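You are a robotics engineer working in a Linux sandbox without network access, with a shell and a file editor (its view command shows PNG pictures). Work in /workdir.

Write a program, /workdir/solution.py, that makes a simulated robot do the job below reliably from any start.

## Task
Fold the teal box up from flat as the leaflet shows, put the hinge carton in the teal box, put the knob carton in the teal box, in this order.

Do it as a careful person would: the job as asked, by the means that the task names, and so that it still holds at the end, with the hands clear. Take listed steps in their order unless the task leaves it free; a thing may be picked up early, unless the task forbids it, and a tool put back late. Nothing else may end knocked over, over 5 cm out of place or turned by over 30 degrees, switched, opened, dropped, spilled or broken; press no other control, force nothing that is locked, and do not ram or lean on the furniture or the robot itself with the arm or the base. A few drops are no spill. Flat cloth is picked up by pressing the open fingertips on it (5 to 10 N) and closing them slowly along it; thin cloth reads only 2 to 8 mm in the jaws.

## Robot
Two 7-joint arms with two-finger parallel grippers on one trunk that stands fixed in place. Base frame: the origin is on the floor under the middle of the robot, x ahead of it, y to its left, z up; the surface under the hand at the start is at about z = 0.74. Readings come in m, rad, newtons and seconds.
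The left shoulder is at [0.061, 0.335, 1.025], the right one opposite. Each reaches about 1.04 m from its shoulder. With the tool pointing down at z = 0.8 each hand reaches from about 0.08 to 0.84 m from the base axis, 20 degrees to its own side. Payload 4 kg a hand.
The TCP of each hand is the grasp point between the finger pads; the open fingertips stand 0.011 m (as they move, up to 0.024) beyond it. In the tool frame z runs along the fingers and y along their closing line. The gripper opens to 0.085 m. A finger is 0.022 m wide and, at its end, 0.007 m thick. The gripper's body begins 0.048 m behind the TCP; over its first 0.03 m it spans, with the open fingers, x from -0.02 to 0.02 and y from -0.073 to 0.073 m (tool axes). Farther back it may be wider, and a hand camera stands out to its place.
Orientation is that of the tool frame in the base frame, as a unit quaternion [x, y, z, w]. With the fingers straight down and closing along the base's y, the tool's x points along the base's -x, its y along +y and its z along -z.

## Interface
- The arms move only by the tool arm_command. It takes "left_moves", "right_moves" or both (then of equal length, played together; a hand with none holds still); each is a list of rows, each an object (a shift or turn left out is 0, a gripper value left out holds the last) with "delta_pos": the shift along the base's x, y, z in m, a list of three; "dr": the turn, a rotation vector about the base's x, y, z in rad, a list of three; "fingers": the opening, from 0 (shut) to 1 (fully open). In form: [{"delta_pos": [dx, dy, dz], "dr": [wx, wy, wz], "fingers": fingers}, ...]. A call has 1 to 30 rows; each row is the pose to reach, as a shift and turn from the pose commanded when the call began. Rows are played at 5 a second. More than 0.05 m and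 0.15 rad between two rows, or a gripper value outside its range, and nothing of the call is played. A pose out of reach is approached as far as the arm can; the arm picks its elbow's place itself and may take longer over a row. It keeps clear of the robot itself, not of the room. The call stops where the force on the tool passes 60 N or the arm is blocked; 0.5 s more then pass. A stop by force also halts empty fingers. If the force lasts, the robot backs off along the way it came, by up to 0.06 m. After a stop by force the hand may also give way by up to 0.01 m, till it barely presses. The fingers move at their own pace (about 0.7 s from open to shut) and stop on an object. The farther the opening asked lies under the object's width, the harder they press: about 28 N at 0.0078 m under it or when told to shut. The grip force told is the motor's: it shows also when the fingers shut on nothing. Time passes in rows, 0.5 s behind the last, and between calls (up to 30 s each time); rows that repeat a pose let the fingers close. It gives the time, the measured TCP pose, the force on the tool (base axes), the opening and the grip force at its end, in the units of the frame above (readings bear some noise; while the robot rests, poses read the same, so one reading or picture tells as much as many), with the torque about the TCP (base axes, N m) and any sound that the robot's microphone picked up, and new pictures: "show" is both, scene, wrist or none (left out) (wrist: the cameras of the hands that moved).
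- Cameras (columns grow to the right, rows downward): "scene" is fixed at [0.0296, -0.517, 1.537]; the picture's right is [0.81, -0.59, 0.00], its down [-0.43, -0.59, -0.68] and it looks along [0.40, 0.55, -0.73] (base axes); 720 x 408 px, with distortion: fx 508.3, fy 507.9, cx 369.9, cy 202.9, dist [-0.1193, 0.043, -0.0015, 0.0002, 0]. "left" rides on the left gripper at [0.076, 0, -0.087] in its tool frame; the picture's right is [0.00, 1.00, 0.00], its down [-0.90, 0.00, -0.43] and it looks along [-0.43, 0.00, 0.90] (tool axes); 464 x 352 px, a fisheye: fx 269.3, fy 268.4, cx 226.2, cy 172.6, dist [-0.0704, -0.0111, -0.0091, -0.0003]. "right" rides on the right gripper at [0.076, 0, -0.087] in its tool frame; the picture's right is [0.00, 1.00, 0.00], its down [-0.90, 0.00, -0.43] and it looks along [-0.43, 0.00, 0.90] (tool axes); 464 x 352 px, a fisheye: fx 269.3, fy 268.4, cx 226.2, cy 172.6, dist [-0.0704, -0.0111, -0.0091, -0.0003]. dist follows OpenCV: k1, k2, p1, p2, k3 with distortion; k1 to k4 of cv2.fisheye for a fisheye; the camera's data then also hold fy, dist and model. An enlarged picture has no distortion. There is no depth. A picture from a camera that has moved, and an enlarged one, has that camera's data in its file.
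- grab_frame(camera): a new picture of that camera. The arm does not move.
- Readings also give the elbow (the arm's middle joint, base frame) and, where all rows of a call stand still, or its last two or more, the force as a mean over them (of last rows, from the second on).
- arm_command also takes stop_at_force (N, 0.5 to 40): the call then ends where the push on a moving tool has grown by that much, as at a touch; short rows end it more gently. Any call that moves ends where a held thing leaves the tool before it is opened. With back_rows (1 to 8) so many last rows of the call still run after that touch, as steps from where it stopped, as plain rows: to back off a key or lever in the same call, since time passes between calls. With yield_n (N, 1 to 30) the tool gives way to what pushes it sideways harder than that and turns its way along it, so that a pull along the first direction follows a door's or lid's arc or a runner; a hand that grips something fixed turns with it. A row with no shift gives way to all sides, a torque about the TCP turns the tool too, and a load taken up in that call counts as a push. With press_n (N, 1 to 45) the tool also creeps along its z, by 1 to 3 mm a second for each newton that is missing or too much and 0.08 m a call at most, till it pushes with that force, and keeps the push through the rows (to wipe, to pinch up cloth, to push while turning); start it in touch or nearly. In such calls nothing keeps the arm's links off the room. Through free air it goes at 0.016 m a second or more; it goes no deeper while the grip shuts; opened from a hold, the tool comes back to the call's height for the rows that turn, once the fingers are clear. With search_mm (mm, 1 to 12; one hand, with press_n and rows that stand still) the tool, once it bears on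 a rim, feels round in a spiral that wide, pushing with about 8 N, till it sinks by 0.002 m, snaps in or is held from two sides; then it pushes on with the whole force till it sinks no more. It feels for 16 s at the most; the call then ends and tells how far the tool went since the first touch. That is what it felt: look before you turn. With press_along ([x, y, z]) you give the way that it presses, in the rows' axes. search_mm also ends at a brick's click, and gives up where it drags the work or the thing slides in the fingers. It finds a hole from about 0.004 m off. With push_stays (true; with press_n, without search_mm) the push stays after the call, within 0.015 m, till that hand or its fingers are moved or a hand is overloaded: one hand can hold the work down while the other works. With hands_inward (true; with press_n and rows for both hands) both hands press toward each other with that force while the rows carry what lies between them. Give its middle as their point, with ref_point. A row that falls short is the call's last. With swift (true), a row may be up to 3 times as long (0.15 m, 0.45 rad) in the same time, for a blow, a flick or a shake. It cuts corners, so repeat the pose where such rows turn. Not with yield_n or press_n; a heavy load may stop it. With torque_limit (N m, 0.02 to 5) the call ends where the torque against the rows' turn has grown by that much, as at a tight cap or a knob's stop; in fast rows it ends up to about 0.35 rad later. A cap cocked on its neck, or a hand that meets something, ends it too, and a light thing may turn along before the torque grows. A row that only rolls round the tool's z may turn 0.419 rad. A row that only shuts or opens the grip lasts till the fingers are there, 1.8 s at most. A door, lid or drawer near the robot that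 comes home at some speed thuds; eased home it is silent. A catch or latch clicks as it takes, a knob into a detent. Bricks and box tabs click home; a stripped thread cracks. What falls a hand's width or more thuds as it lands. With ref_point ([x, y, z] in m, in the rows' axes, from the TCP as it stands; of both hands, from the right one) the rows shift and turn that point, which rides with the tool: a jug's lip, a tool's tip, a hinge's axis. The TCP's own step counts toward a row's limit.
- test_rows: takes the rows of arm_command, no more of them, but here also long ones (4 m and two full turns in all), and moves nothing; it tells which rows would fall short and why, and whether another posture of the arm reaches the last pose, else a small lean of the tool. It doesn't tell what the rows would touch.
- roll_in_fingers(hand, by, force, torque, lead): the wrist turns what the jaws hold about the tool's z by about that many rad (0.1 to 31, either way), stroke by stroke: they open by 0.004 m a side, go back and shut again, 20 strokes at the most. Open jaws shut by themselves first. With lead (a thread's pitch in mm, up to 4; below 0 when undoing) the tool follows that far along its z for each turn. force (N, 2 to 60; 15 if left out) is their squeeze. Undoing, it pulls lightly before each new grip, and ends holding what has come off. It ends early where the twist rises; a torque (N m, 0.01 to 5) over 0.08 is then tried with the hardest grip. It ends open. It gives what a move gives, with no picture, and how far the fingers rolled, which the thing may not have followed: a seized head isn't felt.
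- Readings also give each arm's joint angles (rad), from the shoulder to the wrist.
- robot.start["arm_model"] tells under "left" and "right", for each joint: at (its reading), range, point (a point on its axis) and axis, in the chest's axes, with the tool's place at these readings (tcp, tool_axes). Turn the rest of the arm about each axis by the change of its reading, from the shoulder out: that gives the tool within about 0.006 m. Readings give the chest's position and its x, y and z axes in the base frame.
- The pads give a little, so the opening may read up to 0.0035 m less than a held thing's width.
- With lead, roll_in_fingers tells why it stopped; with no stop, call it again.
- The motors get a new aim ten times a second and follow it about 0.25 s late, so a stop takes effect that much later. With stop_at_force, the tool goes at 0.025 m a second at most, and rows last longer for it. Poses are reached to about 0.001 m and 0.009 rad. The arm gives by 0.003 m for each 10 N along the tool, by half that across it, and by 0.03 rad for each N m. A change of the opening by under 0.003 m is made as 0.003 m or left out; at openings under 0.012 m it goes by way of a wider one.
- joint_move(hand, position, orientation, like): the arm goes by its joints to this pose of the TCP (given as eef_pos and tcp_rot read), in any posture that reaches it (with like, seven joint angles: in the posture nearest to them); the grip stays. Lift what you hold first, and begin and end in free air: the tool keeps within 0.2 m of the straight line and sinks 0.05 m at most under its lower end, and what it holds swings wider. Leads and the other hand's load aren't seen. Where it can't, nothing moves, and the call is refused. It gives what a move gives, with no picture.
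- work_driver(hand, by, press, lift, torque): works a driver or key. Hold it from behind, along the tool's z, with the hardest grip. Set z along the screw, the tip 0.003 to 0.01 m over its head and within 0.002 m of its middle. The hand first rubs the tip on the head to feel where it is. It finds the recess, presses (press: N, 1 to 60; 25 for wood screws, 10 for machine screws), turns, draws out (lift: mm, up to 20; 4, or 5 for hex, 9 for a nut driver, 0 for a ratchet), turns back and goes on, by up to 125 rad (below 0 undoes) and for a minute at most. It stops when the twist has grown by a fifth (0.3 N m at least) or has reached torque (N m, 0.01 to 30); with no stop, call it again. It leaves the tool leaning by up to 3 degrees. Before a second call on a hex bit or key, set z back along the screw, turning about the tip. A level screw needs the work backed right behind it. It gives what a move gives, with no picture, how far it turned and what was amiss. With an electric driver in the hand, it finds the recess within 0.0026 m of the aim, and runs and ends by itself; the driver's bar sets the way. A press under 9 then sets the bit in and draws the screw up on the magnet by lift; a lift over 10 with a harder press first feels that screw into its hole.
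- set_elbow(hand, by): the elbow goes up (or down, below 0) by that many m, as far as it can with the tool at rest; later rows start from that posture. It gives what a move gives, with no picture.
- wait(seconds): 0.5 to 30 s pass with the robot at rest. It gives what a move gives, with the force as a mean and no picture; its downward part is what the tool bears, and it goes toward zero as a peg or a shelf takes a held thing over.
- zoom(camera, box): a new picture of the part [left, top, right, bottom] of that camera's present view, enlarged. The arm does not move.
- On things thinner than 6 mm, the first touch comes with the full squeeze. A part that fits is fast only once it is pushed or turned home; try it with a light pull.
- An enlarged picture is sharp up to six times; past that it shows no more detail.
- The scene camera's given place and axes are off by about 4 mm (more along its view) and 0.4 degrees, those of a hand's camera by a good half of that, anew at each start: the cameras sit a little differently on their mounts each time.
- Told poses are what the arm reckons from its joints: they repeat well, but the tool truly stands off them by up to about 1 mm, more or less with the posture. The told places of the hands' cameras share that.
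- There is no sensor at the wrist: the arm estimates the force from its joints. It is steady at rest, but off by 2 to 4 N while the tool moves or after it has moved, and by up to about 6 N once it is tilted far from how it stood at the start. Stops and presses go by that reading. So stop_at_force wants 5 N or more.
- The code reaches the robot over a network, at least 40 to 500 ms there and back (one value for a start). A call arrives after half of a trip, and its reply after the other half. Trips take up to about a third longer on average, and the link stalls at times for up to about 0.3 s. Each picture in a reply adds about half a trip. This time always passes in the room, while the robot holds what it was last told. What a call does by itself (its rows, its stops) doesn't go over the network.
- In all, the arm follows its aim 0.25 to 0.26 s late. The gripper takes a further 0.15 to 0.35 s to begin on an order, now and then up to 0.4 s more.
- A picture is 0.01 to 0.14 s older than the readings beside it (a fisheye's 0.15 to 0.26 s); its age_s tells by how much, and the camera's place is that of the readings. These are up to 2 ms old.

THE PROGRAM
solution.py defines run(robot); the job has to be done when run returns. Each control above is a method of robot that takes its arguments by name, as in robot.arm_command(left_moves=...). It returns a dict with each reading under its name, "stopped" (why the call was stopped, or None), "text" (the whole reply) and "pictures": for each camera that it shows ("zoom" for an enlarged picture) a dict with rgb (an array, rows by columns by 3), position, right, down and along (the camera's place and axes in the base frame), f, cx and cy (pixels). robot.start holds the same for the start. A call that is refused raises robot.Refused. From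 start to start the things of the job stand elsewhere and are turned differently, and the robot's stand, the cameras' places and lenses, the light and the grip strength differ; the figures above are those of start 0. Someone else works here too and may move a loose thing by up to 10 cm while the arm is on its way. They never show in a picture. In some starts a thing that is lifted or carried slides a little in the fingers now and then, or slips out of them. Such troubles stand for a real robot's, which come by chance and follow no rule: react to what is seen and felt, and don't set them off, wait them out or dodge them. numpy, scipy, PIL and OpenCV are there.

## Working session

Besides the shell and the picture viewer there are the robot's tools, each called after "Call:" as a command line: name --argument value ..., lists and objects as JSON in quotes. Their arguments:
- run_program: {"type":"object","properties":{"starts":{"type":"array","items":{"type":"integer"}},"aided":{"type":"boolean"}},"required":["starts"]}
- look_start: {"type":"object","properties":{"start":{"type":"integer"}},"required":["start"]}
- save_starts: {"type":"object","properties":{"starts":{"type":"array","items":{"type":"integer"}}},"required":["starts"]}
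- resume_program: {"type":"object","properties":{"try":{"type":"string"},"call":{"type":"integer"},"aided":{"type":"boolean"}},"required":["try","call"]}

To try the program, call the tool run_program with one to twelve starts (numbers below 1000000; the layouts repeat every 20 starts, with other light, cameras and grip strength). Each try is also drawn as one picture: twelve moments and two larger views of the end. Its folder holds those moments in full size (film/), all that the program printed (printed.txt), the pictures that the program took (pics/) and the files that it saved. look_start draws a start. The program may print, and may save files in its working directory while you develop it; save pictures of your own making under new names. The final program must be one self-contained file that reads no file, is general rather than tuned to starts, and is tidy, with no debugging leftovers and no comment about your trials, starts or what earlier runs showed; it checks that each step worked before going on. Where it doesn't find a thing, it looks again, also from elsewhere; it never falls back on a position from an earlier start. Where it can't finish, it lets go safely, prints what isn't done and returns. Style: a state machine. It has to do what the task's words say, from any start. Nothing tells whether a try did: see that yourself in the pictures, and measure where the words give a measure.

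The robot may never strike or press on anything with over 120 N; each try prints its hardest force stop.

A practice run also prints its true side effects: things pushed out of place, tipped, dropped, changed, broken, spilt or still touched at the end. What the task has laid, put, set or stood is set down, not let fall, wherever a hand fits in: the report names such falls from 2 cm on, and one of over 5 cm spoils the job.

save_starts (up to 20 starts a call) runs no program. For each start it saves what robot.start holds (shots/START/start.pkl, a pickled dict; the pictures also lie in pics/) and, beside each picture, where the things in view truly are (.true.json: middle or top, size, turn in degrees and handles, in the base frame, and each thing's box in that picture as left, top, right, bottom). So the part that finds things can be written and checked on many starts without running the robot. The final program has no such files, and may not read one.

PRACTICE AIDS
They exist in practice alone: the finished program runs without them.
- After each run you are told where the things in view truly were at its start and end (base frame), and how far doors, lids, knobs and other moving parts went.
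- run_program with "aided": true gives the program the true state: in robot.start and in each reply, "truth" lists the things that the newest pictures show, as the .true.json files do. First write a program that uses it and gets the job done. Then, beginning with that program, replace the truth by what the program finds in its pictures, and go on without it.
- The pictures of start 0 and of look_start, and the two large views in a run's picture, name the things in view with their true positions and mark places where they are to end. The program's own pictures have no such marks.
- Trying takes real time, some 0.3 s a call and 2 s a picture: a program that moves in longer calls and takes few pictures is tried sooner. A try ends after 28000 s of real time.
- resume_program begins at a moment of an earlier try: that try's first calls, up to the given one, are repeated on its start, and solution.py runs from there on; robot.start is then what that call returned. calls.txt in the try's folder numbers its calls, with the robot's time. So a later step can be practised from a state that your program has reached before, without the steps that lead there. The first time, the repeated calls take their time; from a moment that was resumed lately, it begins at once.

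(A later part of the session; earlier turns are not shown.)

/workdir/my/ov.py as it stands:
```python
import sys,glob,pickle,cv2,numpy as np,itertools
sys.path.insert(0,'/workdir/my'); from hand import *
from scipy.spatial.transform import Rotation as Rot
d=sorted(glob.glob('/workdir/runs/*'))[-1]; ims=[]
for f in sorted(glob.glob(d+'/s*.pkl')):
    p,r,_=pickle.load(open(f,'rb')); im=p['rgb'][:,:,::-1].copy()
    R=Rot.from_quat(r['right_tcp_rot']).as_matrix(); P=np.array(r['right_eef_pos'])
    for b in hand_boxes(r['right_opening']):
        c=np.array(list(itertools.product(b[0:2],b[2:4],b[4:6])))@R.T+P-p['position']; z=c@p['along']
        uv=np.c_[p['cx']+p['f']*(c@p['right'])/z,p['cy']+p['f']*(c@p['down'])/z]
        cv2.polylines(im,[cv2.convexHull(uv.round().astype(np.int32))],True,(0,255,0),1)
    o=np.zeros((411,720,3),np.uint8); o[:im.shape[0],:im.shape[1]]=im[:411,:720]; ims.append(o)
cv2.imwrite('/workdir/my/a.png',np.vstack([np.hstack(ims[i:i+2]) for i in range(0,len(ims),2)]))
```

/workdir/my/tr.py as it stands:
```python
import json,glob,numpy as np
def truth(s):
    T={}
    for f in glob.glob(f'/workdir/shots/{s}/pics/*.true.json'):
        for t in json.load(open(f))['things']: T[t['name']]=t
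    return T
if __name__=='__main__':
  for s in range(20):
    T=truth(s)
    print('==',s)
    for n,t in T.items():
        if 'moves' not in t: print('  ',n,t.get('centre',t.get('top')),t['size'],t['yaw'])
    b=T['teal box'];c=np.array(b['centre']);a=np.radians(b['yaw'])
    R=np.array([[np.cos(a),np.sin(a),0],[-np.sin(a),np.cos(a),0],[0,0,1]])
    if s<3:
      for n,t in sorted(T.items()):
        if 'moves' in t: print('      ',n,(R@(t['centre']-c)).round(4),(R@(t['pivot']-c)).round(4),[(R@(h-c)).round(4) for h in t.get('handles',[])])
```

Call:
run_program --starts '[13]' --aided true

```text
start 13: the program ran to its end; ended at 21 s after 10 calls; force stops 0; side effects: none; picture: runs/013_start13/film.png
truly, at the start (base frame, m): teal box middle [0.391, 0.001, 0.741], turned 77.0 degrees; hinge carton middle [0.53, 0.279, 0.754], turned 161.0 degrees; teal box inside top [0.387, 0.002, 0.743], turned 77.0 degrees; knob carton middle [0.512, -0.33, 0.754], turned -22.0 degrees; teal box right inner wall middle [0.438, 0.205, 0.741], turned to 0.0 degrees (shut 90.0, open 0.0); teal box right wall top middle [0.43, 0.172, 0.741], turned to 0.0 degrees (shut 90.0, open 0.0); teal box left front ear middle [0.456, -0.152, 0.741], turned to 0.0 degrees (shut 90.0, open 0.0); teal box left wall top middle [0.352, -0.169, 0.741], turned to 0.0 degrees (shut 90.0, open 0.0); teal box left outer wall middle [0.36, -0.135, 0.741], turned to 0.0 degrees (shut 90.0, open 0.0); teal box left inner wall middle [0.345, -0.203, 0.741], turned to 0.0 degrees (shut 90.0, open 0.0); teal box right outer wall middle [0.423, 0.138, 0.741], turned to 0.0 degrees (shut 90.0, open 0.0); teal box right front ear middle [0.516, 0.111, 0.741], turned to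 0.0 degrees (shut 90.0, open 0.0); teal box right back ear middle [0.327, 0.154, 0.741], turned to 0.0 degrees (shut 90.0, open 0.0); teal box front wall middle [0.487, -0.021, 0.741], turned to 0.0 degrees (shut 90.0, open 0.0); teal box left back ear middle [0.267, -0.108, 0.741], turned to 0.0 degrees (shut 90.0, open 0.0); leaflet middle [0.723, -0.162, 0.873], turned -87.0 degrees
truly, at the end (base frame, m): teal box middle [0.391, 0.001, 0.741], turned 77.0 degrees; hinge carton middle [0.53, 0.279, 0.754], turned 161.0 degrees; teal box inside top [0.387, 0.002, 0.743], turned 77.0 degrees; knob carton middle [0.512, -0.33, 0.754], turned -22.0 degrees; teal box left front ear middle [0.456, -0.152, 0.741], turned to 0.0 degrees (shut 90.0, open 0.0); teal box left wall top middle [0.352, -0.169, 0.741], turned to 0.0 degrees (shut 90.0, open 0.0); teal box left inner wall middle [0.345, -0.203, 0.741], turned to 0.0 degrees (shut 90.0, open 0.0); teal box left outer wall middle [0.36, -0.135, 0.741], turned to 0.0 degrees (shut 90.0, open 0.0); teal box left back ear middle [0.267, -0.108, 0.741], turned to 0.0 degrees (shut 90.0, open 0.0); teal box front wall middle [0.487, -0.021, 0.741], turned to 0.0 degrees (shut 90.0, open 0.0); leaflet middle [0.723, -0.162, 0.873], turned -87.0 degrees; teal box back wall middle [0.296, 0.023, 0.741], turned to 0.0 degrees (shut 90.0, open 0.0); teal box right inner wall middle [0.438, 0.205, 0.741], turned to 0.0 degrees (shut 90.0, open 0.0); teal box right wall top middle [0.43, 0.172, 0.741], turned to 0.0 degrees (shut 90.0, open 0.0); teal box right front ear middle [0.516, 0.111, 0.741], turned to 0.0 degrees (shut 90.0, open 0.0); teal box right outer wall middle [0.423, 0.138, 0.741], turned to 0.0 degrees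 (shut 90.0, open 0.0)
truly, parts that move: teal box right inner wall turns from 90 (shut) to 0 (open) degrees: 0 at the start, 0 to 0 on the way, 0 at the end; teal box right wall top turns from 90 (shut) to 0 (open) degrees: 0 at the start, 0 to 0 on the way, 0 at the end; teal box left front ear turns from 90 (shut) to 0 (open) degrees: 0 at the start, 0 to 0 on the way, 0 at the end; teal box left wall top turns from 90 (shut) to 0 (open) degrees: 0 at the start, 0 to 0 on the way, 0 at the end; teal box left outer wall turns from 90 (shut) to 0 (open) degrees: 0 at the start, 0 to 0 on the way, 0 at the end; teal box left inner wall turns from 90 (shut) to 0 (open) degrees: 0 at the start, 0 to 0 on the way, 0 at the end; teal box right outer wall turns from 90 (shut) to 0 (open) degrees: 0 at the start, 0 to 0 on the way, 0 at the end; teal box right front ear turns from 90 (shut) to 0 (open) degrees: 0 at the start, 0 to 0 on the way, 0 at the end
```

```bash
cd /workdir; python3 my/ov.py
```

```text
(no output)
```

View /workdir/my/a.png

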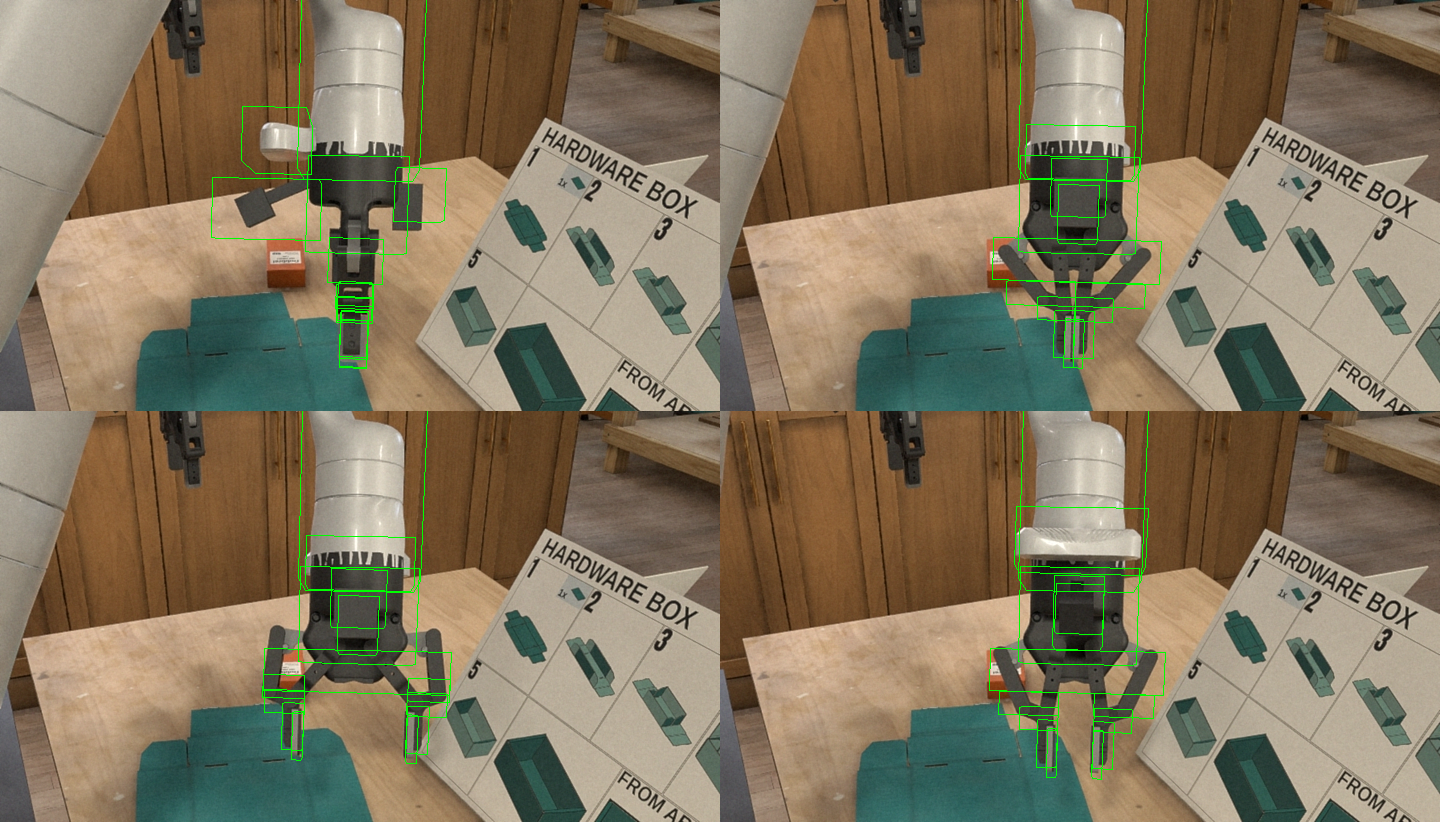

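```bash
cd /workdir && ls && ls my runs && cat my/lib.py && cat my/steps.py && cat my/hand.py && cat my/mk.sh my/last.sh my/short.sh
```

```text
my
pics
runs
shots
solution.py
start0
my:
a.png
e.py
hand.py
last.sh
lib.py
mk.sh
ov.py
sc0.png
sc12.png
sc18.png
sc6.png
sheet.py
short.sh
steps.py
tr.py

runs:
002_start13
003_start12
004_start2
005_start2
006_start2
007_start2
008_start2
009_start2
010_start15
011_start15
012_start15
013_start13
import numpy as np, cv2, math, pickle
from scipy.spatial.transform import Rotation as Rot
np.set_printoptions(precision=4,suppress=True,linewidth=160)
rad=math.radians
_log=open('log.txt','w')
def print(*a): _log.write(' '.join(str(x) for x in a)+'\n'); _log.flush()
def V(*a): return np.array(a,float)
def unit(v): v=np.asarray(v,float); return v/np.linalg.norm(v)
def rv(axis,deg): return Rot.from_rotvec(unit(axis)*rad(deg)).as_matrix()
def frame(z,x):
    z=unit(z); x=np.asarray(x,float); x=unit(x-z*(x@z)); return np.column_stack([x,np.cross(z,x),z])
DOWN=frame([0,0,-1],[-1,0,0])
H=('left','right')
class Bot:
    def __init__(s,robot):
        s.r=robot; s.last=robot.start; s.cmd={}; s.n=0; s.truth={}
        s.take(robot.start)
        for h in H: s.sync(h); s.cmd[h][2]=min(1,s.last[h+'_opening']/0.085)
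    def take(s,r):
        if 'left_eef_pos' in r or 'right_eef_pos' in r: s.last={**s.last,**r}
        t=r.get('truth')
        if t:
            if isinstance(t,dict): t=t.get('things',t)
            for x in t: s.truth[x['name']]=x
    def pos(s,h): return np.array(s.last[h+'_eef_pos'])
    def rot(s,h): return Rot.from_quat(s.last[h+'_tcp_rot']).as_matrix()
    def force(s,h): return np.array(s.last[h+'_contact_force'])
    def sync(s,h): s.cmd[h]=[s.pos(h),s.rot(h),s.cmd[h][2] if h in s.cmd else 1.0]
    def path(s,h,wps,step=0.04,turn=0.13):
        p,R,f=s.cmd[h]; out=[]
        for w in wps:
            p2=p if w[0] is None else np.asarray(w[0],float); R2=R if len(w)<2 or w[1] is None else w[1]; f2=f if len(w)<3 or w[2] is None else w[2]
            r=Rot.from_matrix(R2@R.T).as_rotvec()
            n=max(1,math.ceil(np.linalg.norm(p2-p)/step),math.ceil(np.linalg.norm(r)/turn))
            for i in range(1,n+1): out.append((p+(p2-p)*i/n,Rot.from_rotvec(r*i/n).as_matrix()@R,f2))
            p,R,f=p2,R2,f2
        return out
    def rows(s,h,rows):
        p,R,f=s.cmd[h]
        return [{'delta_pos':(q[0]-p).tolist(),'dr':Rot.from_matrix(q[1]@R.T).as_rotvec().tolist(),'fingers':float(q[2])} for q in rows]
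    def go(s,step=0.04,turn=0.13,tag='',**kw):
        P={h:s.path(h,kw.pop(h),step,turn) for h in H if h in kw}
        n=max(len(p) for p in P.values())
        for h in P: P[h]+= [P[h][-1]]*(n-len(P[h]))
        for i in range(0,n,20):
            a={h+'_moves':s.rows(h,P[h][i:i+20]) for h in P}
            r=s.r.arm_command(**a,**kw); s.n+=1; s.take(r)
            for h in P:
                s.cmd[h]=list(P[h][min(i+19,n-1)])
            extra=[l[:90] for l in r['text'].split('\n') if not l.startswith(('left_','right_','chest','t:','left joints','right joints')) and l.strip()]
            print(f"#{s.n} {tag} t={r['t']}",*[f"{h[0]}: p={s.pos(h)} e={((s.pos(h)-s.cmd[h][0])*1000).round(1)} F={s.force(h)} o={s.last[h+'_opening']}" for h in P],*extra)
            for h in P:
                if r['stopped'] or 'press_n' in kw or 'yield_n' in kw or np.linalg.norm(s.pos(h)-s.cmd[h][0])>0.012: s.sync(h)
            if r['stopped'] and 'stop_at_force' not in kw: raise RuntimeError(r['stopped'])
            if r['stopped']: break
            if 'out of reach' in r['text']: print(r['text'].split('chest axes')[1]); raise RuntimeError('reach')
        return r
    def snap(s,name,at=None,size=0.2,cam='scene'):
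        if at is None: r=s.r.grab_frame(camera=cam); p=r['pictures'][cam]
        else:
            c=s.r.start['pictures'].get('scene',None) if cam=='scene' else None
            if c is None: c=s.r.grab_frame(camera=cam)['pictures'][cam]; s.n+=1
            if cam=='scene': s.r.start['pictures']['scene']=c
            d=np.asarray(at)-c['position']; z=d@c['along']; u=c['cx']+c['f']*(d@c['right'])/z; v=c['cy']+c['f']*(d@c['down'])/z; w=c['f']*size/z
            hh,ww=c['rgb'].shape[:2]
            r=s.r.zoom(camera=cam,box=[int(max(0,u-w)),int(max(0,v-w*hh/ww)),int(min(ww,u+w)),int(min(hh,v+w*hh/ww))]); p=r['pictures']['zoom']
        s.n+=1; s.take(r)
        cv2.imwrite(f's{s.n:03d}_{name}.png',p['rgb'][:,:,::-1])
        pickle.dump((p,{k:v for k,v in s.last.items() if k not in ('pictures','text')},s.truth),open(f's{s.n:03d}_{name}.pkl','wb'))
        s.angles(name)
        return p
    def angles(s,tag=''):
        b=s.truth.get('teal box',{})
        print('   ',tag,'box',b.get('centre'),b.get('yaw'),b.get('tilt'),*[k+'=%.0f'%a for k,a in sorted(s.now().items()) if abs(a)>0.5])
    def now(s):
        flip=math.sin(rad(s.truth['teal box']['yaw']))<0
        m={'back':'NF'[flip],'front':'FN'[flip],'right':'LR'[flip],'left':'RL'[flip]}
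        return {''.join(m.get(w,w[0]) for w in n.split()[2:]):t['now'] for n,t in s.truth.items() if 'now' in t}
class Box:
    """u: long axis toward robot's left, v: across toward the robot, w: up from the table"""
    def __init__(s,c,yaw):
        a=rad(yaw); u=V(math.cos(a),math.sin(a),0)
        if u[1]<0:u=-u
        s.R=np.column_stack([u,np.cross([0,0,1],u),[0,0,1]]); s.c=V(c[0],c[1],0.74)
    def p(s,u,v,w): return s.c+s.R@V(u,v,w)
    def d(s,u,v,w): return s.R@V(u,v,w)
    def inv(s,p): return s.R.T@(p-s.c)
def truebox(b):
    t=b.truth['teal box']; return Box(t['centre'],t['yaw'])

TIP=0.0244
def tcp_for(point,R,local):
    return point-R@(np.asarray(local)+V(0,0,TIP))
def ang(b,tag=''):
    r=b.r.grab_frame(camera='scene'); b.n+=1; b.take(r); b.angles(tag)
def tipz(o): return 0.0244+0.05715*(math.sqrt(1-((o/2-0.0052)/0.05715)**2)-0.9958)
def other(h): return 'left' if h=='right' else 'right'
SIDE={'left':1,'right':-1}
def hold_pose(B,h,u,v,lean):
    k=SIDE[h]; t=rad(lean)
    R=frame(B.d(-k*math.sin(t),0,-math.cos(t)),B.d(0,1,0))
    loc=V(0,np.sign(R[:,1]@B.d(k,0,0))*.006,0)
    return (lambda w: tcp_for(B.p(u,v,w),R,loc)),R
def pad_pose(B,out,x,tilt,o):
    t=rad(tilt); R=frame(-out*math.sin(t)+V(0,0,-math.cos(t)),x)
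    loc=V(0,np.sign(R[:,1]@out)*o/2,tipz(o)-TIP-.0007)
    return (lambda p: tcp_for(p,R,loc)),R
def long_wall(b,s,overs):
    B=truebox(b); h='left' if B.R[0,0]>0 else 'right'; k=SIDE[h]; g=other(h); o=.03
    hp,RH=hold_pose(B,g,-k*.01,-s*.03,25)
    pp,R=pad_pose(B,B.d(0,s,0),B.d(-k,0,0),10,o)
    e=lambda v,w: pp(B.p(k*.005,s*v,w))
    b.go(**{g:[(hp(.12),RH,0)],h:[(e(.14,.14),R,o/.085)]},tag='approach')
    b.go(**{g:[(hp(.01),)],h:[(e(.14,.01),)]})
    b.go(**{g:[(hp(-.015),)]*3,h:[(e(.14,-.0005),)]*3},step=.005)
    b.go(**{h:[(e(.115,-.0005),)]*2},step=.005)
    def arc(a):
        r=np.interp(a,[0,25,60],[.0485,.0485,.050]); t=rad(a)
        return e(.0665+r*math.cos(t),.001+r*math.sin(t))
    b.go(**{h:[(arc(a),) for a in np.arange(4,32.1,4)]}); ang(b,'30')
    b.go(**{h:[(arc(a),) for a in np.arange(36,64.1,4)]}); b.snap('bite',B.p(0,0,.08),.25)
    b.go(**{h:[(e(.105,.065),),(e(.14,.08),)]},step=.015); ang(b,'rel')
    t=rad(15); R=frame(B.d(-k*math.sin(t),0,-math.cos(t)),B.d(0,1,0))
    e=lambda v,w: tcp_for(B.p(k*.015,s*v,w),R,(-s*.011,0,0))
    b.go(**{h:[(e(.145,.08),R,0),(e(.145,.02),)]})
    def arc2(a):
        t=rad(a); 
        if a<=90: return e(.0665+.0635*math.cos(t)+.0015*math.sin(t)-np.interp(a,[35,50,90],[0,.004,.004]),.0635*math.sin(t)-.017)
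        return e(.0665+.0465*math.cos(t)-.0025*math.sin(t),.0465*math.sin(t))
    a0=30
    for a1 in overs:
        b.go(**{h:[(arc2(a),) for a in np.arange(a0+5,a1+.1,5)]}); b.snap(f'a{a1}',B.p(0,0,.08),.25)
        a0=a1-40
        b.go(**{h:[(arc2(a),) for a in np.arange(a1-10,a0-.1,-10)]}); ang(b,'rel')
    b.go(**{g:[(hp(.12),)],h:[(b.cmd[h][0]+V(0,0,.08),)]}); ang(b,'free')
import numpy as np,math
def hand_boxes(o):
    tip=0.0244+0.05715*(math.sqrt(1-((o/2-0.0052)/0.05715)**2)-0.9958); h=o/2
    B=[]
    for s in (1,-1):
        B+=[(-.011,.011,s*h,s*(h+.0075),tip-.038,tip),(-.011,.011,s*h,s*(h+.016),tip-.045,tip-.008),
            (-.014,.014,s*h,s*(h+.030),tip-.056,tip-.038),(-.014,.014,s*h,s*(.055+h*.45),tip-.068,tip-.05)]
    B+=[(-.02,.02,-.066-h*.17,.066+h*.17,-.078,-.045),(-.038,.038,-.045,.045,-.14,-.068),(-.046,.046,-.046,.046,-.33,-.13),
        (.03,.115,-.017,.017,-.125,-.078),(.04,.088,-.046,.046,-.175,-.135),(-.068,-.03,-.02,.02,-.135,-.095)]
    return B
#!/bin/bash
cat /workdir/my/lib.py $@ > /workdir/solution.py
#!/bin/bash
d=$(ls -d /workdir/runs/* | tail -1); cat $d/log.txt | ${1:-cat}; python3 /workdir/my/sheet.py - ${2:-3}
#!/bin/bash
/workdir/my/last.sh cat ${1:-3} | sed 's/p=\[[^]]*\] //g; s/t=[0-9.]* //' | tr '\n' ' ' | sed 's/#/\n/g; s/  */ /g' | cut -c1-${2:-230}
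```

View /workdir/start0/pics/000_scene.png

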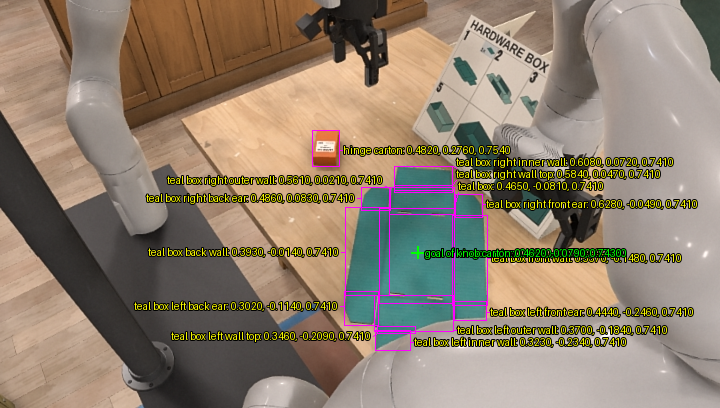

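```bash
cd /workdir && mkdir -p src && cat > src/core.py <<'EOF'
import math
from dataclasses import dataclass, replace

import cv2
import numpy as np
from scipy import ndimage, optimize
from scipy.spatial.transform import Rotation

HANDS = ("left", "right")
SIDE = {"left": 1, "right": -1}
OTHER = {"left": "right", "right": "left"}
FULL_GAP = 0.085
UP = np.array([0.0, 0.0, 1.0])


class Setback(Exception):
    """A step did not go as planned; the state machine backs off and looks again."""


def vec(*values):
    return np.array(values, float)


def unit(v):
    return np.asarray(v, float) / np.linalg.norm(v)


def sin(degrees):
    return math.sin(math.radians(degrees))


def cos(degrees):
    return math.cos(math.radians(degrees))


def tan(degrees):
    return math.tan(math.radians(degrees))


def tool_axes(along, camera_side):
    """Tool frame with the fingers pointing `along` and the hand camera toward `camera_side`."""
    z = unit(along)
    x = unit(camera_side - z * (camera_side @ z))
    return np.column_stack([x, np.cross(z, x), z])


def finger_reach(gap):
    """How far the fingertips stand beyond the TCP at this opening."""
    link = 0.05715
    return 0.0240 + math.sqrt(link ** 2 - (gap / 2 - 0.0052) ** 2) - 0.9958 * link


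@dataclass(frozen=True)
class Pose:
    position: np.ndarray
    axes: np.ndarray
    gap: float

    def shifted(self, shift):
        return replace(self, position=self.position + shift)

    def with_gap(self, gap):
        return replace(self, gap=gap)

    def tip(self, offset=np.zeros(3)):
        return self.position + self.axes[:, 2] * finger_reach(self.gap) + offset


def tip_pose(point, axes, gap, offset=np.zeros(3)):
    """The pose that puts the fingertips' middle, plus `offset`, on `point`."""
    return Pose(point - offset - axes[:, 2] * finger_reach(gap), axes, gap)


class Arms:
    """Moves the hands through absolute poses and keeps track of what they were last told."""

    ROWS_PER_CALL = 24

    def __init__(self, robot):
        self.robot = robot
        self.readings = dict(robot.start)
        self.aim = {hand: self.pose(hand) for hand in HANDS}

    def pose(self, hand):
        return Pose(np.array(self.readings[hand + "_eef_pos"]),
                    Rotation.from_quat(self.readings[hand + "_tcp_rot"]).as_matrix(),
                    min(FULL_GAP, max(0.0, self.readings[hand + "_opening"])))

    def force(self, hand):
        return np.array(self.readings[hand + "_contact_force"])

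    def lag(self, hand):
        """How far the hand is held off its aim by what it pushes against."""
        return self.pose(hand).position - self.aim[hand].position

    def move(self, step=0.04, turn=0.13, touch=None, **paths):
        """Plays a list of poses for each named hand; tells whether a touch of `touch` N ended it."""
        rows = {hand: self._subdivide(hand, path, step, turn) for hand, path in paths.items()}
        count = max(len(path) for path in rows.values())
        for path in rows.values():
            path += [path[-1]] * (count - len(path))
        for first in range(0, count, self.ROWS_PER_CALL):
            part = {hand: path[first:first + self.ROWS_PER_CALL] for hand, path in rows.items()}
            arguments = {hand + "_moves": self._rows(hand, path) for hand, path in part.items()}
            if touch:
                arguments["stop_at_force"] = touch
            reply = self.robot.arm_command(**arguments)
            self.readings.update(reply)
            short = "out of reach" in reply["text"]
            for hand, path in part.items():
                self.aim[hand] = self.pose(hand).with_gap(path[-1].gap) if reply["stopped"] or short else path[-1]
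            if reply["stopped"] and touch:
                return True
            if reply["stopped"] or short:
                raise Setback(reply["stopped"] or "a pose was out of reach")
        return False

    def _subdivide(self, hand, path, step, turn):
        rows, last = [], self.aim[hand]
        for pose in path:
            shift = pose.position - last.position
            spin = Rotation.from_matrix(pose.axes @ last.axes.T).as_rotvec()
            count = max(1, math.ceil(np.linalg.norm(shift) / step), math.ceil(np.linalg.norm(spin) / turn))
            for part in np.arange(1, count + 1) / count:
                rows.append(Pose(last.position + shift * part,
                                 Rotation.from_rotvec(spin * part).as_matrix() @ last.axes, pose.gap))
            last = pose
        return rows

    def _rows(self, hand, path):
        aim = self.aim[hand]
        return [{"delta_pos": (pose.position - aim.position).tolist(),
                 "dr": Rotation.from_matrix(pose.axes @ aim.axes.T).as_rotvec().tolist(),
                 "fingers": float(np.clip(pose.gap / FULL_GAP, 0.0, 1.0))} for pose in path]


class Frame:
    """Axes on the box: u along it to the robot's left, v across it toward the robot, w up from the table."""

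    def __init__(self, origin, yaw):
        u = vec(cos(yaw), sin(yaw), 0)
        self.origin = np.array(origin, float)
        self.axes = np.column_stack([u, np.cross(UP, u), UP])

    def point(self, u, v, w):
        return self.origin + self.axes @ vec(u, v, w)

    def way(self, u, v, w):
        return self.axes @ vec(u, v, w)

    def local(self, point):
        return (point - self.origin) @ self.axes
EOF
cat > src/dev.py <<'EOF'

# ---------------- dev only
import pickle
np.set_printoptions(precision=1,suppress=True,linewidth=160)
_log=open('log.txt','w')
def print(*a): _log.write(' '.join(str(x) for x in a)+'\n'); _log.flush()
def hand_boxes(o):
    tip=finger_reach(o); h=o/2; B=[]
    for s in (1,-1):
        B+=[(-.011,.011,s*h,s*(h+.0075),tip-.038,tip),(-.011,.011,s*h,s*(h+.016),tip-.045,tip-.008),
            (-.014,.014,s*h,s*(h+.030),tip-.056,tip-.038),(-.014,.014,s*h,s*(.055+h*.45),tip-.068,tip-.05)]
    B+=[(-.02,.02,-.063-h*.24,.063+h*.24,-.095,-.045),(-.038,.038,-.045,.045,-.14,-.068),(-.046,.046,-.046,.046,-.33,-.13),
        (.03,.108,-.017,.017,-.122,-.08),(.04,.083,-.046,.046,-.175,-.135),(-.062,-.03,-.02,.02,-.13,-.085)]
    B=np.array(B).reshape(-1,3,2); return B.min(2),B.max(2)
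_G=np.array([(a,b,c) for a in (0,.5,1) for b in (0,.25,.5,.75,1) for c in (0,.25,.5,.75,1)])
def hand_pts(P):
    lo,hi=hand_boxes(P.gap); return (lo[:,None]+(hi-lo)[:,None]*_G[None]).reshape(-1,3)@P.axes.T+P.position
def hand_dist(P,pts):
    lo,hi=hand_boxes(P.gap); q=(pts-P.position)@P.axes
    d=np.maximum(lo[None]-q[:,None],q[:,None]-hi[None]); return (np.linalg.norm(np.maximum(d,0),axis=2)+np.minimum(d.max(2),0)).min()
def clear(A,B): return min(hand_dist(A,hand_pts(B)),hand_dist(B,hand_pts(A)))
class Spy:
    def __init__(s,robot):
        s.r=robot; s.start=robot.start; s.Refused=robot.Refused; s.n=0; s.truth={}; s.take(robot.start); s.B=None; s.arms=None; s.verbose=True; s.cam=robot.start.get('pictures',{}).get('scene')
    def take(s,r):
        t=r.get('truth')
        if t:
            for x in t: s.truth[x['name']]=x
    def __getattr__(s,name):
        def f(**kw):
            r=getattr(s.r,name)(**kw); s.n+=1; s.take(r); return r
        return f
    def arm_command(s,**kw):
        a=s.arms; n=len(kw.get('left_moves') or kw.get('right_moves')); c=9; P={}
        for i in sorted(set(list(range(0,n,2))+[n-1])):
            for h in HANDS:
                m=kw.get(h+'_moves'); A=a.aim[h]
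                P[h]=A if m is None else Pose(A.position+m[i]['delta_pos'],Rotation.from_rotvec(m[i]['dr']).as_matrix()@A.axes,m[i]['fingers']*.085)
            c=min(c,clear(P['left'],P['right']))
        if c<0.002: print('CLEARANCE',c); raise RuntimeError('clearance')
        r=s.r.arm_command(**kw); s.n+=1; s.take(r)
        ex=[l[:110] for l in r['text'].split('\n') if not l.startswith(('left_','right_','chest','t:','left joints','right joints')) and l.strip()]
        if s.verbose or ex or c<.012:
            Rm=s.B.axes if s.B else np.eye(3); o=s.B.origin if s.B else 0; out=[]
            for h in HANDS:
                p=Pose(np.array(r[h+'_eef_pos']),Rotation.from_quat(r[h+'_tcp_rot']).as_matrix(),max(0,r[h+'_opening'])); F=np.array(r[h+'_contact_force'])@Rm; e=(p.position-P[h].position)@Rm*1000
                if h+'_moves' in kw or np.linalg.norm(F)>6:
                    out.append('%s:%d,%d,%.1f e%d,%d,%d F%d,%d,%d'%(h[0],*np.round((p.tip()-o)@Rm*1000,1),*np.round(e),*np.round(F))+(' o%.1f'%(p.gap*1000) if p.gap>.002 else ''))
            print('#%d'%s.n,*out,'c%d'%(c*1000) if c<.04 else '',*ex)
        return r
    def now(s):
        flip=sin(s.truth['teal box']['yaw'])<0
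        m={'back':'NF'[flip],'front':'FN'[flip],'right':'LR'[flip],'left':'RL'[flip]}
        return {''.join(m.get(w,w[0]) for w in n.split()[2:]):t['now'] for n,t in s.truth.items() if 'now' in t}
    def angles(s,tag=''):
        if 'teal box' not in s.truth: return
        b=s.truth['teal box']; T=s.box(); d=''
        if s.B: d='d%d,%d,%.1f'%(*(s.B.local(T.origin)*1000).round()[:2],math.degrees(math.asin(T.axes[:,0]@s.B.axes[:,1])))
        print('  >',tag,d,'tilt%s'%b.get('tilt') if b.get('tilt') else '',*[k+'=%.0f'%a for k,a in sorted(s.now().items()) if abs(a)>0.5])
    def ang(s,tag=''):
        s.grab_frame(camera='scene'); s.angles(tag)
    def box(s):
        t=s.truth['teal box']; return Frame([t['centre'][0],t['centre'][1],.74],t['yaw']%180)
    def snap(s,name,at=None,size=0.22,cam='scene'):
        if cam!='scene': r=s.grab_frame(camera=cam); p=r['pictures'][cam]
        else:
            if s.cam is None: s.cam=s.grab_frame(camera='scene')['pictures']['scene']
            c=s.cam; at=s.B.point(0,0,.06) if at is None else at
            d=np.asarray(at)-c['position']; z=d@c['along']; u=c['cx']+c['f']*(d@c['right'])/z; v=c['cy']+c['f']*(d@c['down'])/z; w=c['f']*size/z
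            hh,ww=c['rgb'].shape[:2]
            r=s.zoom(camera=cam,box=[int(max(0,u-w)),int(max(0,v-w*hh/ww)),int(min(ww,u+w)),int(min(hh,v+w*hh/ww))]); p=r['pictures']['zoom']
        cv2.imwrite(f's{s.n:03d}_{name}.png',p['rgb'][:,:,::-1]); s.angles(name)
def setup(robot):
    global spy
    spy=Spy(robot); arms=Arms(spy); spy.arms=arms
    if 'teal box' not in spy.truth: spy.grab_frame(camera='scene')
    if 'teal box' in spy.truth: spy.B=spy.box()
    return arms
EOF
cat > my/mk.sh <<'EOF'
#!/bin/bash
cd /workdir; cat src/core.py src/dev.py $@ > solution.py
EOF
cat my/sheet.py; python3 - <<'EOF'
import pickle,sys
sys.path.insert(0,'/workdir/my')
from tr import truth
d=pickle.load(open('/workdir/shots/0/start.pkl','rb'))
print(d['arm_model']['left'].keys() if isinstance(d['arm_model']['left'],dict) else d['arm_model']['left'])
m=d['arm_model']
for h in m:
    print(h,[j['range'] for j in m[h]['joints']] if 'joints' in m[h] else m[h])
for s in range(20):
    t=truth(s); b=t['teal box']; d=pickle.load(open(f'/workdir/shots/{s}/start.pkl','rb')); c=d['pictures']['scene']['position']
    print(s,b['centre'][:2],round(b['yaw']%180),'cam',[round(float(x),1) for x in c])
EOF
```

```text
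import sys,glob,cv2,numpy as np,os
d=sorted(glob.glob('/workdir/runs/*'))[-1] if len(sys.argv)<2 or sys.argv[1]=='-' else glob.glob(f'/workdir/runs/{sys.argv[1]}*')[0]
cols=int(sys.argv[2]) if len(sys.argv)>2 else 2
pat=sys.argv[3] if len(sys.argv)>3 else 's[0-9]*.png'
fs=sorted(glob.glob(d+'/'+pat))
if len(sys.argv)>4: fs=eval('fs['+sys.argv[4]+']')
W=1440//max(cols,2); ims=[]
for f in fs:
    im=cv2.imread(f); h=int(W*0.58); s=min(W/im.shape[1],h/im.shape[0]); im=cv2.resize(im,None,fx=s,fy=s,interpolation=cv2.INTER_AREA)
    o=np.zeros((h,W,3),np.uint8); o[:im.shape[0],:im.shape[1]]=im[:h,:W]
    cv2.putText(o,os.path.basename(f)[:-4],(4,16),0,0.5,(0,0,255),2); ims.append(o)
while len(ims)%cols: ims.append(np.zeros_like(ims[0]))
cv2.imwrite('/workdir/my/a.png',np.vstack([np.hstack(ims[i:i+cols]) for i in range(0,len(ims),cols)]))
dict_keys(['at', 'range', 'point', 'axis', 'slides', 'tcp', 'tool_axes'])
left {'at': [0.25674, 0.37507, -0.41975, 1.34425, 0.15132, 1.45351, 2.47191], 'range': [[-3.05433, 3.05433], [-2.19911, 2.19911], [-3.05433, 3.05433], [0.03491, 2.53073], [-3.05433, 3.05433], [-2.04204, 2.04204], [-3.05433, 3.05433]], 'point': [[0.06, 0.33, -0.1284], [0.0614, 0.3352, 0.0], [0.1375, 0.3218, 0.1958], [0.2082, 0.2972, 0.3925], [0.3669, 0.1639, 0.369], [0.4494, 0.0986, 0.3567], [0.4493, 0.0985, 0.1892]], 'axis': [[0.0, 0.0, -1.0], [0.254, 0.9672, 0.0], [0.3543, -0.093, 0.9305], [0.5987, 0.7869, -0.1493], [0.7796, -0.6153, -0.1169], [0.6196, 0.7849, 0.0005], [0.0003, 0.0004, -1.0]], 'slides': [False, False, False, False, False, False, False], 'tcp': [0.4494, 0.0986, 0.0472], 'tool_axes': [[-1.0, -0.0013, -0.0003], [-0.0013, 1.0, 0.0004], [0.0003, 0.0004, -1.0]]}
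right {'at': [-0.77353, 0.65624, -1.50535, 1.59104, 0.65572, 1.51442, 2.38429], 'range': [[-3.05433, 3.05433], [-2.19911, 2.19911], [-3.05433, 3.05433], [0.03491, 2.53073], [-3.05433, 3.05433], [-2.04204, 2.04204], [-3.05433, 3.05433]], 'point': [[0.06, -0.33, -0.1284], [0.0562, -0.3338, 0.0], [0.1436, -0.4281, 0.1667], [0.2322, -0.514, 0.3372], [0.38, -0.3671, 0.3295], [0.4567, -0.2943, 0.3235], [0.4567, -0.2941, 0.1561]], 'axis': [[0.0, 0.0, 1.0], [0.6986, 0.7155, 0.0], [-0.4366, 0.4263, -0.7923], [-0.5199, 0.5991, 0.6089], [-0.7252, -0.6862, 0.0559], [-0.6873, 0.7264, 0.0001], [-0.0003, -0.0004, 1.0]], 'slides': [False, False, False, False, False, False, False], 'tcp': [0.4567, -0.2941, 0.014], 'tool_axes': [[-1.0, -0.0004, -0.0003], [-0.0004, 1.0, 0.0004], [0.0003, 0.0004, -1.0]]}
0 [0.465, -0.081] 47 cam [0.0, -0.5, 1.5]
1 [0.441, 0.046] 75 cam [0.2, 1.0, 1.6]
2 [0.441, 0.123] 83 cam [-0.2, -0.3, 1.5]
3 [0.482, -0.005] 119 cam [0.3, 0.7, 1.3]
4 [0.414, 0.021] 81 cam [0.2, 0.8, 1.4]
5 [0.443, 0.008] 81 cam [0.2, 0.6, 1.5]
6 [0.562, 0.113] 61 cam [0.2, -0.8, 1.5]
7 [0.575, -0.023] 64 cam [0.5, 0.7, 1.4]
8 [0.563, -0.08] 83 cam [-0.3, 0.9, 2.0]
9 [0.376, -0.121] 50 cam [-0.1, -1.2, 2.0]
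10 [0.437, 0.115] 79 cam [0.2, 0.6, 1.6]
11 [0.419, -0.039] 107 cam [0.0, -0.9, 1.7]
12 [0.435, 0.08] 93 cam [0.4, -0.6, 1.6]
13 [0.391, 0.001] 77 cam [0.2, -0.7, 1.3]
14 [0.415, 0.087] 106 cam [0.2, 0.7, 1.5]
15 [0.444, 0.089] 81 cam [-0.2, -0.3, 1.6]
16 [0.549, 0.048] 69 cam [0.2, -0.9, 1.7]
17 [0.388, 0.079] 93 cam [-0.2, 1.4, 1.8]
18 [0.507, -0.044] 67 cam [-0.0, -1.0, 1.5]
19 [0.546, 0.067] 80 cam [-0.1, 1.0, 1.6]
```

```bash
cd /workdir && cat > src/fold.py <<'EOF'


CARD = 0.003
HALF_WIDTH = 0.0665       # middle of the base to a long wall's crease
WALL = 0.0635             # crease to free edge of a long wall
HINGE_HEIGHT = 0.0015
HOLD_FORCE = 28.0
BITE_GAP = 0.03
PARK_HEIGHT = 0.22


def upright_axes(box, hand, lean=0.0, tilt=0.0):
    """Jaws along the box, camera toward the robot; the hand leans to its own side and tilts toward +v."""
    return tool_axes(box.way(-SIDE[hand] * tan(lean), -tan(tilt), -1), box.way(0, 1, 0))


def park_pose(box, hand, gap=0.0):
    return tip_pose(box.point(SIDE[hand] * 0.17, 0.03, PARK_HEIGHT), upright_axes(box, hand), gap)


def park(arms, box, hands=HANDS):
    """Lifts the hands along their fingers, then takes each to its own side."""
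    lifts = {}
    for hand in hands:
        aim = arms.aim[hand]
        rise = max(0.0, 0.14 - box.local(aim.tip())[2])
        lifts[hand] = [aim.shifted(-aim.axes[:, 2] * rise / -aim.axes[2, 2])]
    arms.move(**lifts)
    arms.move(**{hand: [replace(arms.aim[hand], position=park_pose(box, hand).position)] for hand in hands})
    arms.move(**{hand: [park_pose(box, hand)] for hand in hands})


def hold_pose(box, hand, u, v, w, lean=25.0):
    axes = upright_axes(box, hand, lean)
    return tip_pose(box.point(u, v, w), axes, 0.0, box.way(SIDE[hand] * cos(lean), 0, -sin(lean)) * 0.005)


def hold_down(arms, box, hand, u, v, force=HOLD_FORCE):
    arms.move(**{hand: [hold_pose(box, hand, u, v, 0.012)]})
    arms.move(step=0.005, **{hand: [hold_pose(box, hand, u, v, CARD - force * 0.0005)] * 2})


def pad_pose(point, outward, camera_side, tilt, gap):
    """The pose that puts the sharp tip edge of the outer finger's pad on `point`."""
    axes = tool_axes(-outward * sin(tilt) - UP * cos(tilt), camera_side)
    return tip_pose(point, axes, gap, (outward * cos(tilt) - UP * sin(tilt)) * gap / 2)


def bite(arms, box, hand, hinge, outward, length, pad, push, top):
    """Presses a pad against a flat panel's free edge and swings the panel up about `hinge`."""
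    def on_arc(angle, radius, height=0.0):
        return pad(hinge + outward * radius * cos(angle) + UP * (radius * sin(angle) + height))

    arms.move(**{hand: [on_arc(0, length + 0.01, 0.01)]})
    free = arms.force(hand)
    arms.move(step=0.005, **{hand: [on_arc(0, length + 0.01, -0.004)] * 2})
    floor = arms.lag(hand)[2] - 0.004
    radius = length - 0.001 * push
    arms.move(step=0.005, **{hand: [on_arc(0, length + 0.01, floor - 0.0005), on_arc(0, radius, floor - 0.0005)]})
    angle = 0
    for goal in (3, 10, 20, 35, top):
        pushed = (arms.force(hand) - free) @ (outward * cos(angle) + UP * sin(angle))
        if angle:
            radius += np.clip(0.001 * (pushed - push), -0.004, 0.004)
        arms.move(**{hand: [on_arc(a, radius, floor + 0.001) for a in np.arange(goal, angle, -4)[::-1]]})
        angle = goal
        spy.ang('%d N=%.0f r=%.1f' % (angle, pushed, radius * 1000))
    arms.move(step=0.01, **{hand: [on_arc(top, length + 0.012)]})


def start_long_wall(arms, box, side):
    hand = "left" if box.axes[0, 0] > 0 else "right"
    holder, own = OTHER[hand], SIDE[hand]
    outward = box.way(0, side, 0)
    hinge = box.point(0, side * HALF_WIDTH, 0)

    def pad(point):
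        return pad_pose(point, outward, box.way(-own, 0, 0), 10, BITE_GAP)

    spot = -own * 0.01, -side * 0.025
    above = pad(hinge + outward * (WALL + 0.01) + UP * 0.14)
    arms.move(**{hand: [replace(above, position=arms.aim[hand].position), above.shifted(box.way(own * 0.17, 0, 0)), above]})
    arms.move(**{holder: [hold_pose(box, holder, *spot, 0.12)]})
    hold_down(arms, box, holder, *spot)
    bite(arms, box, hand, hinge, outward, WALL, pad, 15.0, 50)
    spy.ang('released')
    park(arms, box)
EOF
cat > my/e.py <<'EOF'
def run(robot):
    arms=setup(robot); box=spy.B
    arms.move(**{h:[park_pose(box,h)] for h in HANDS})
    for side in (1,-1):
        start_long_wall(arms,box,side); spy.ang('parked'); box=spy.B=spy.box()
    spy.snap('end')
EOF
my/mk.sh src/fold.py my/e.py
cat > my/lg.sh <<'EOF'
#!/bin/bash
# lg.sh [n last runs] [grep pattern]
for d in $(ls -d /workdir/runs/* | tail -${1:-1}); do echo "== $d"; grep -E "${2:-.}" $d/log.txt | cut -c1-220; done
EOF
chmod +x my/lg.sh
```

```text
(no output)
```

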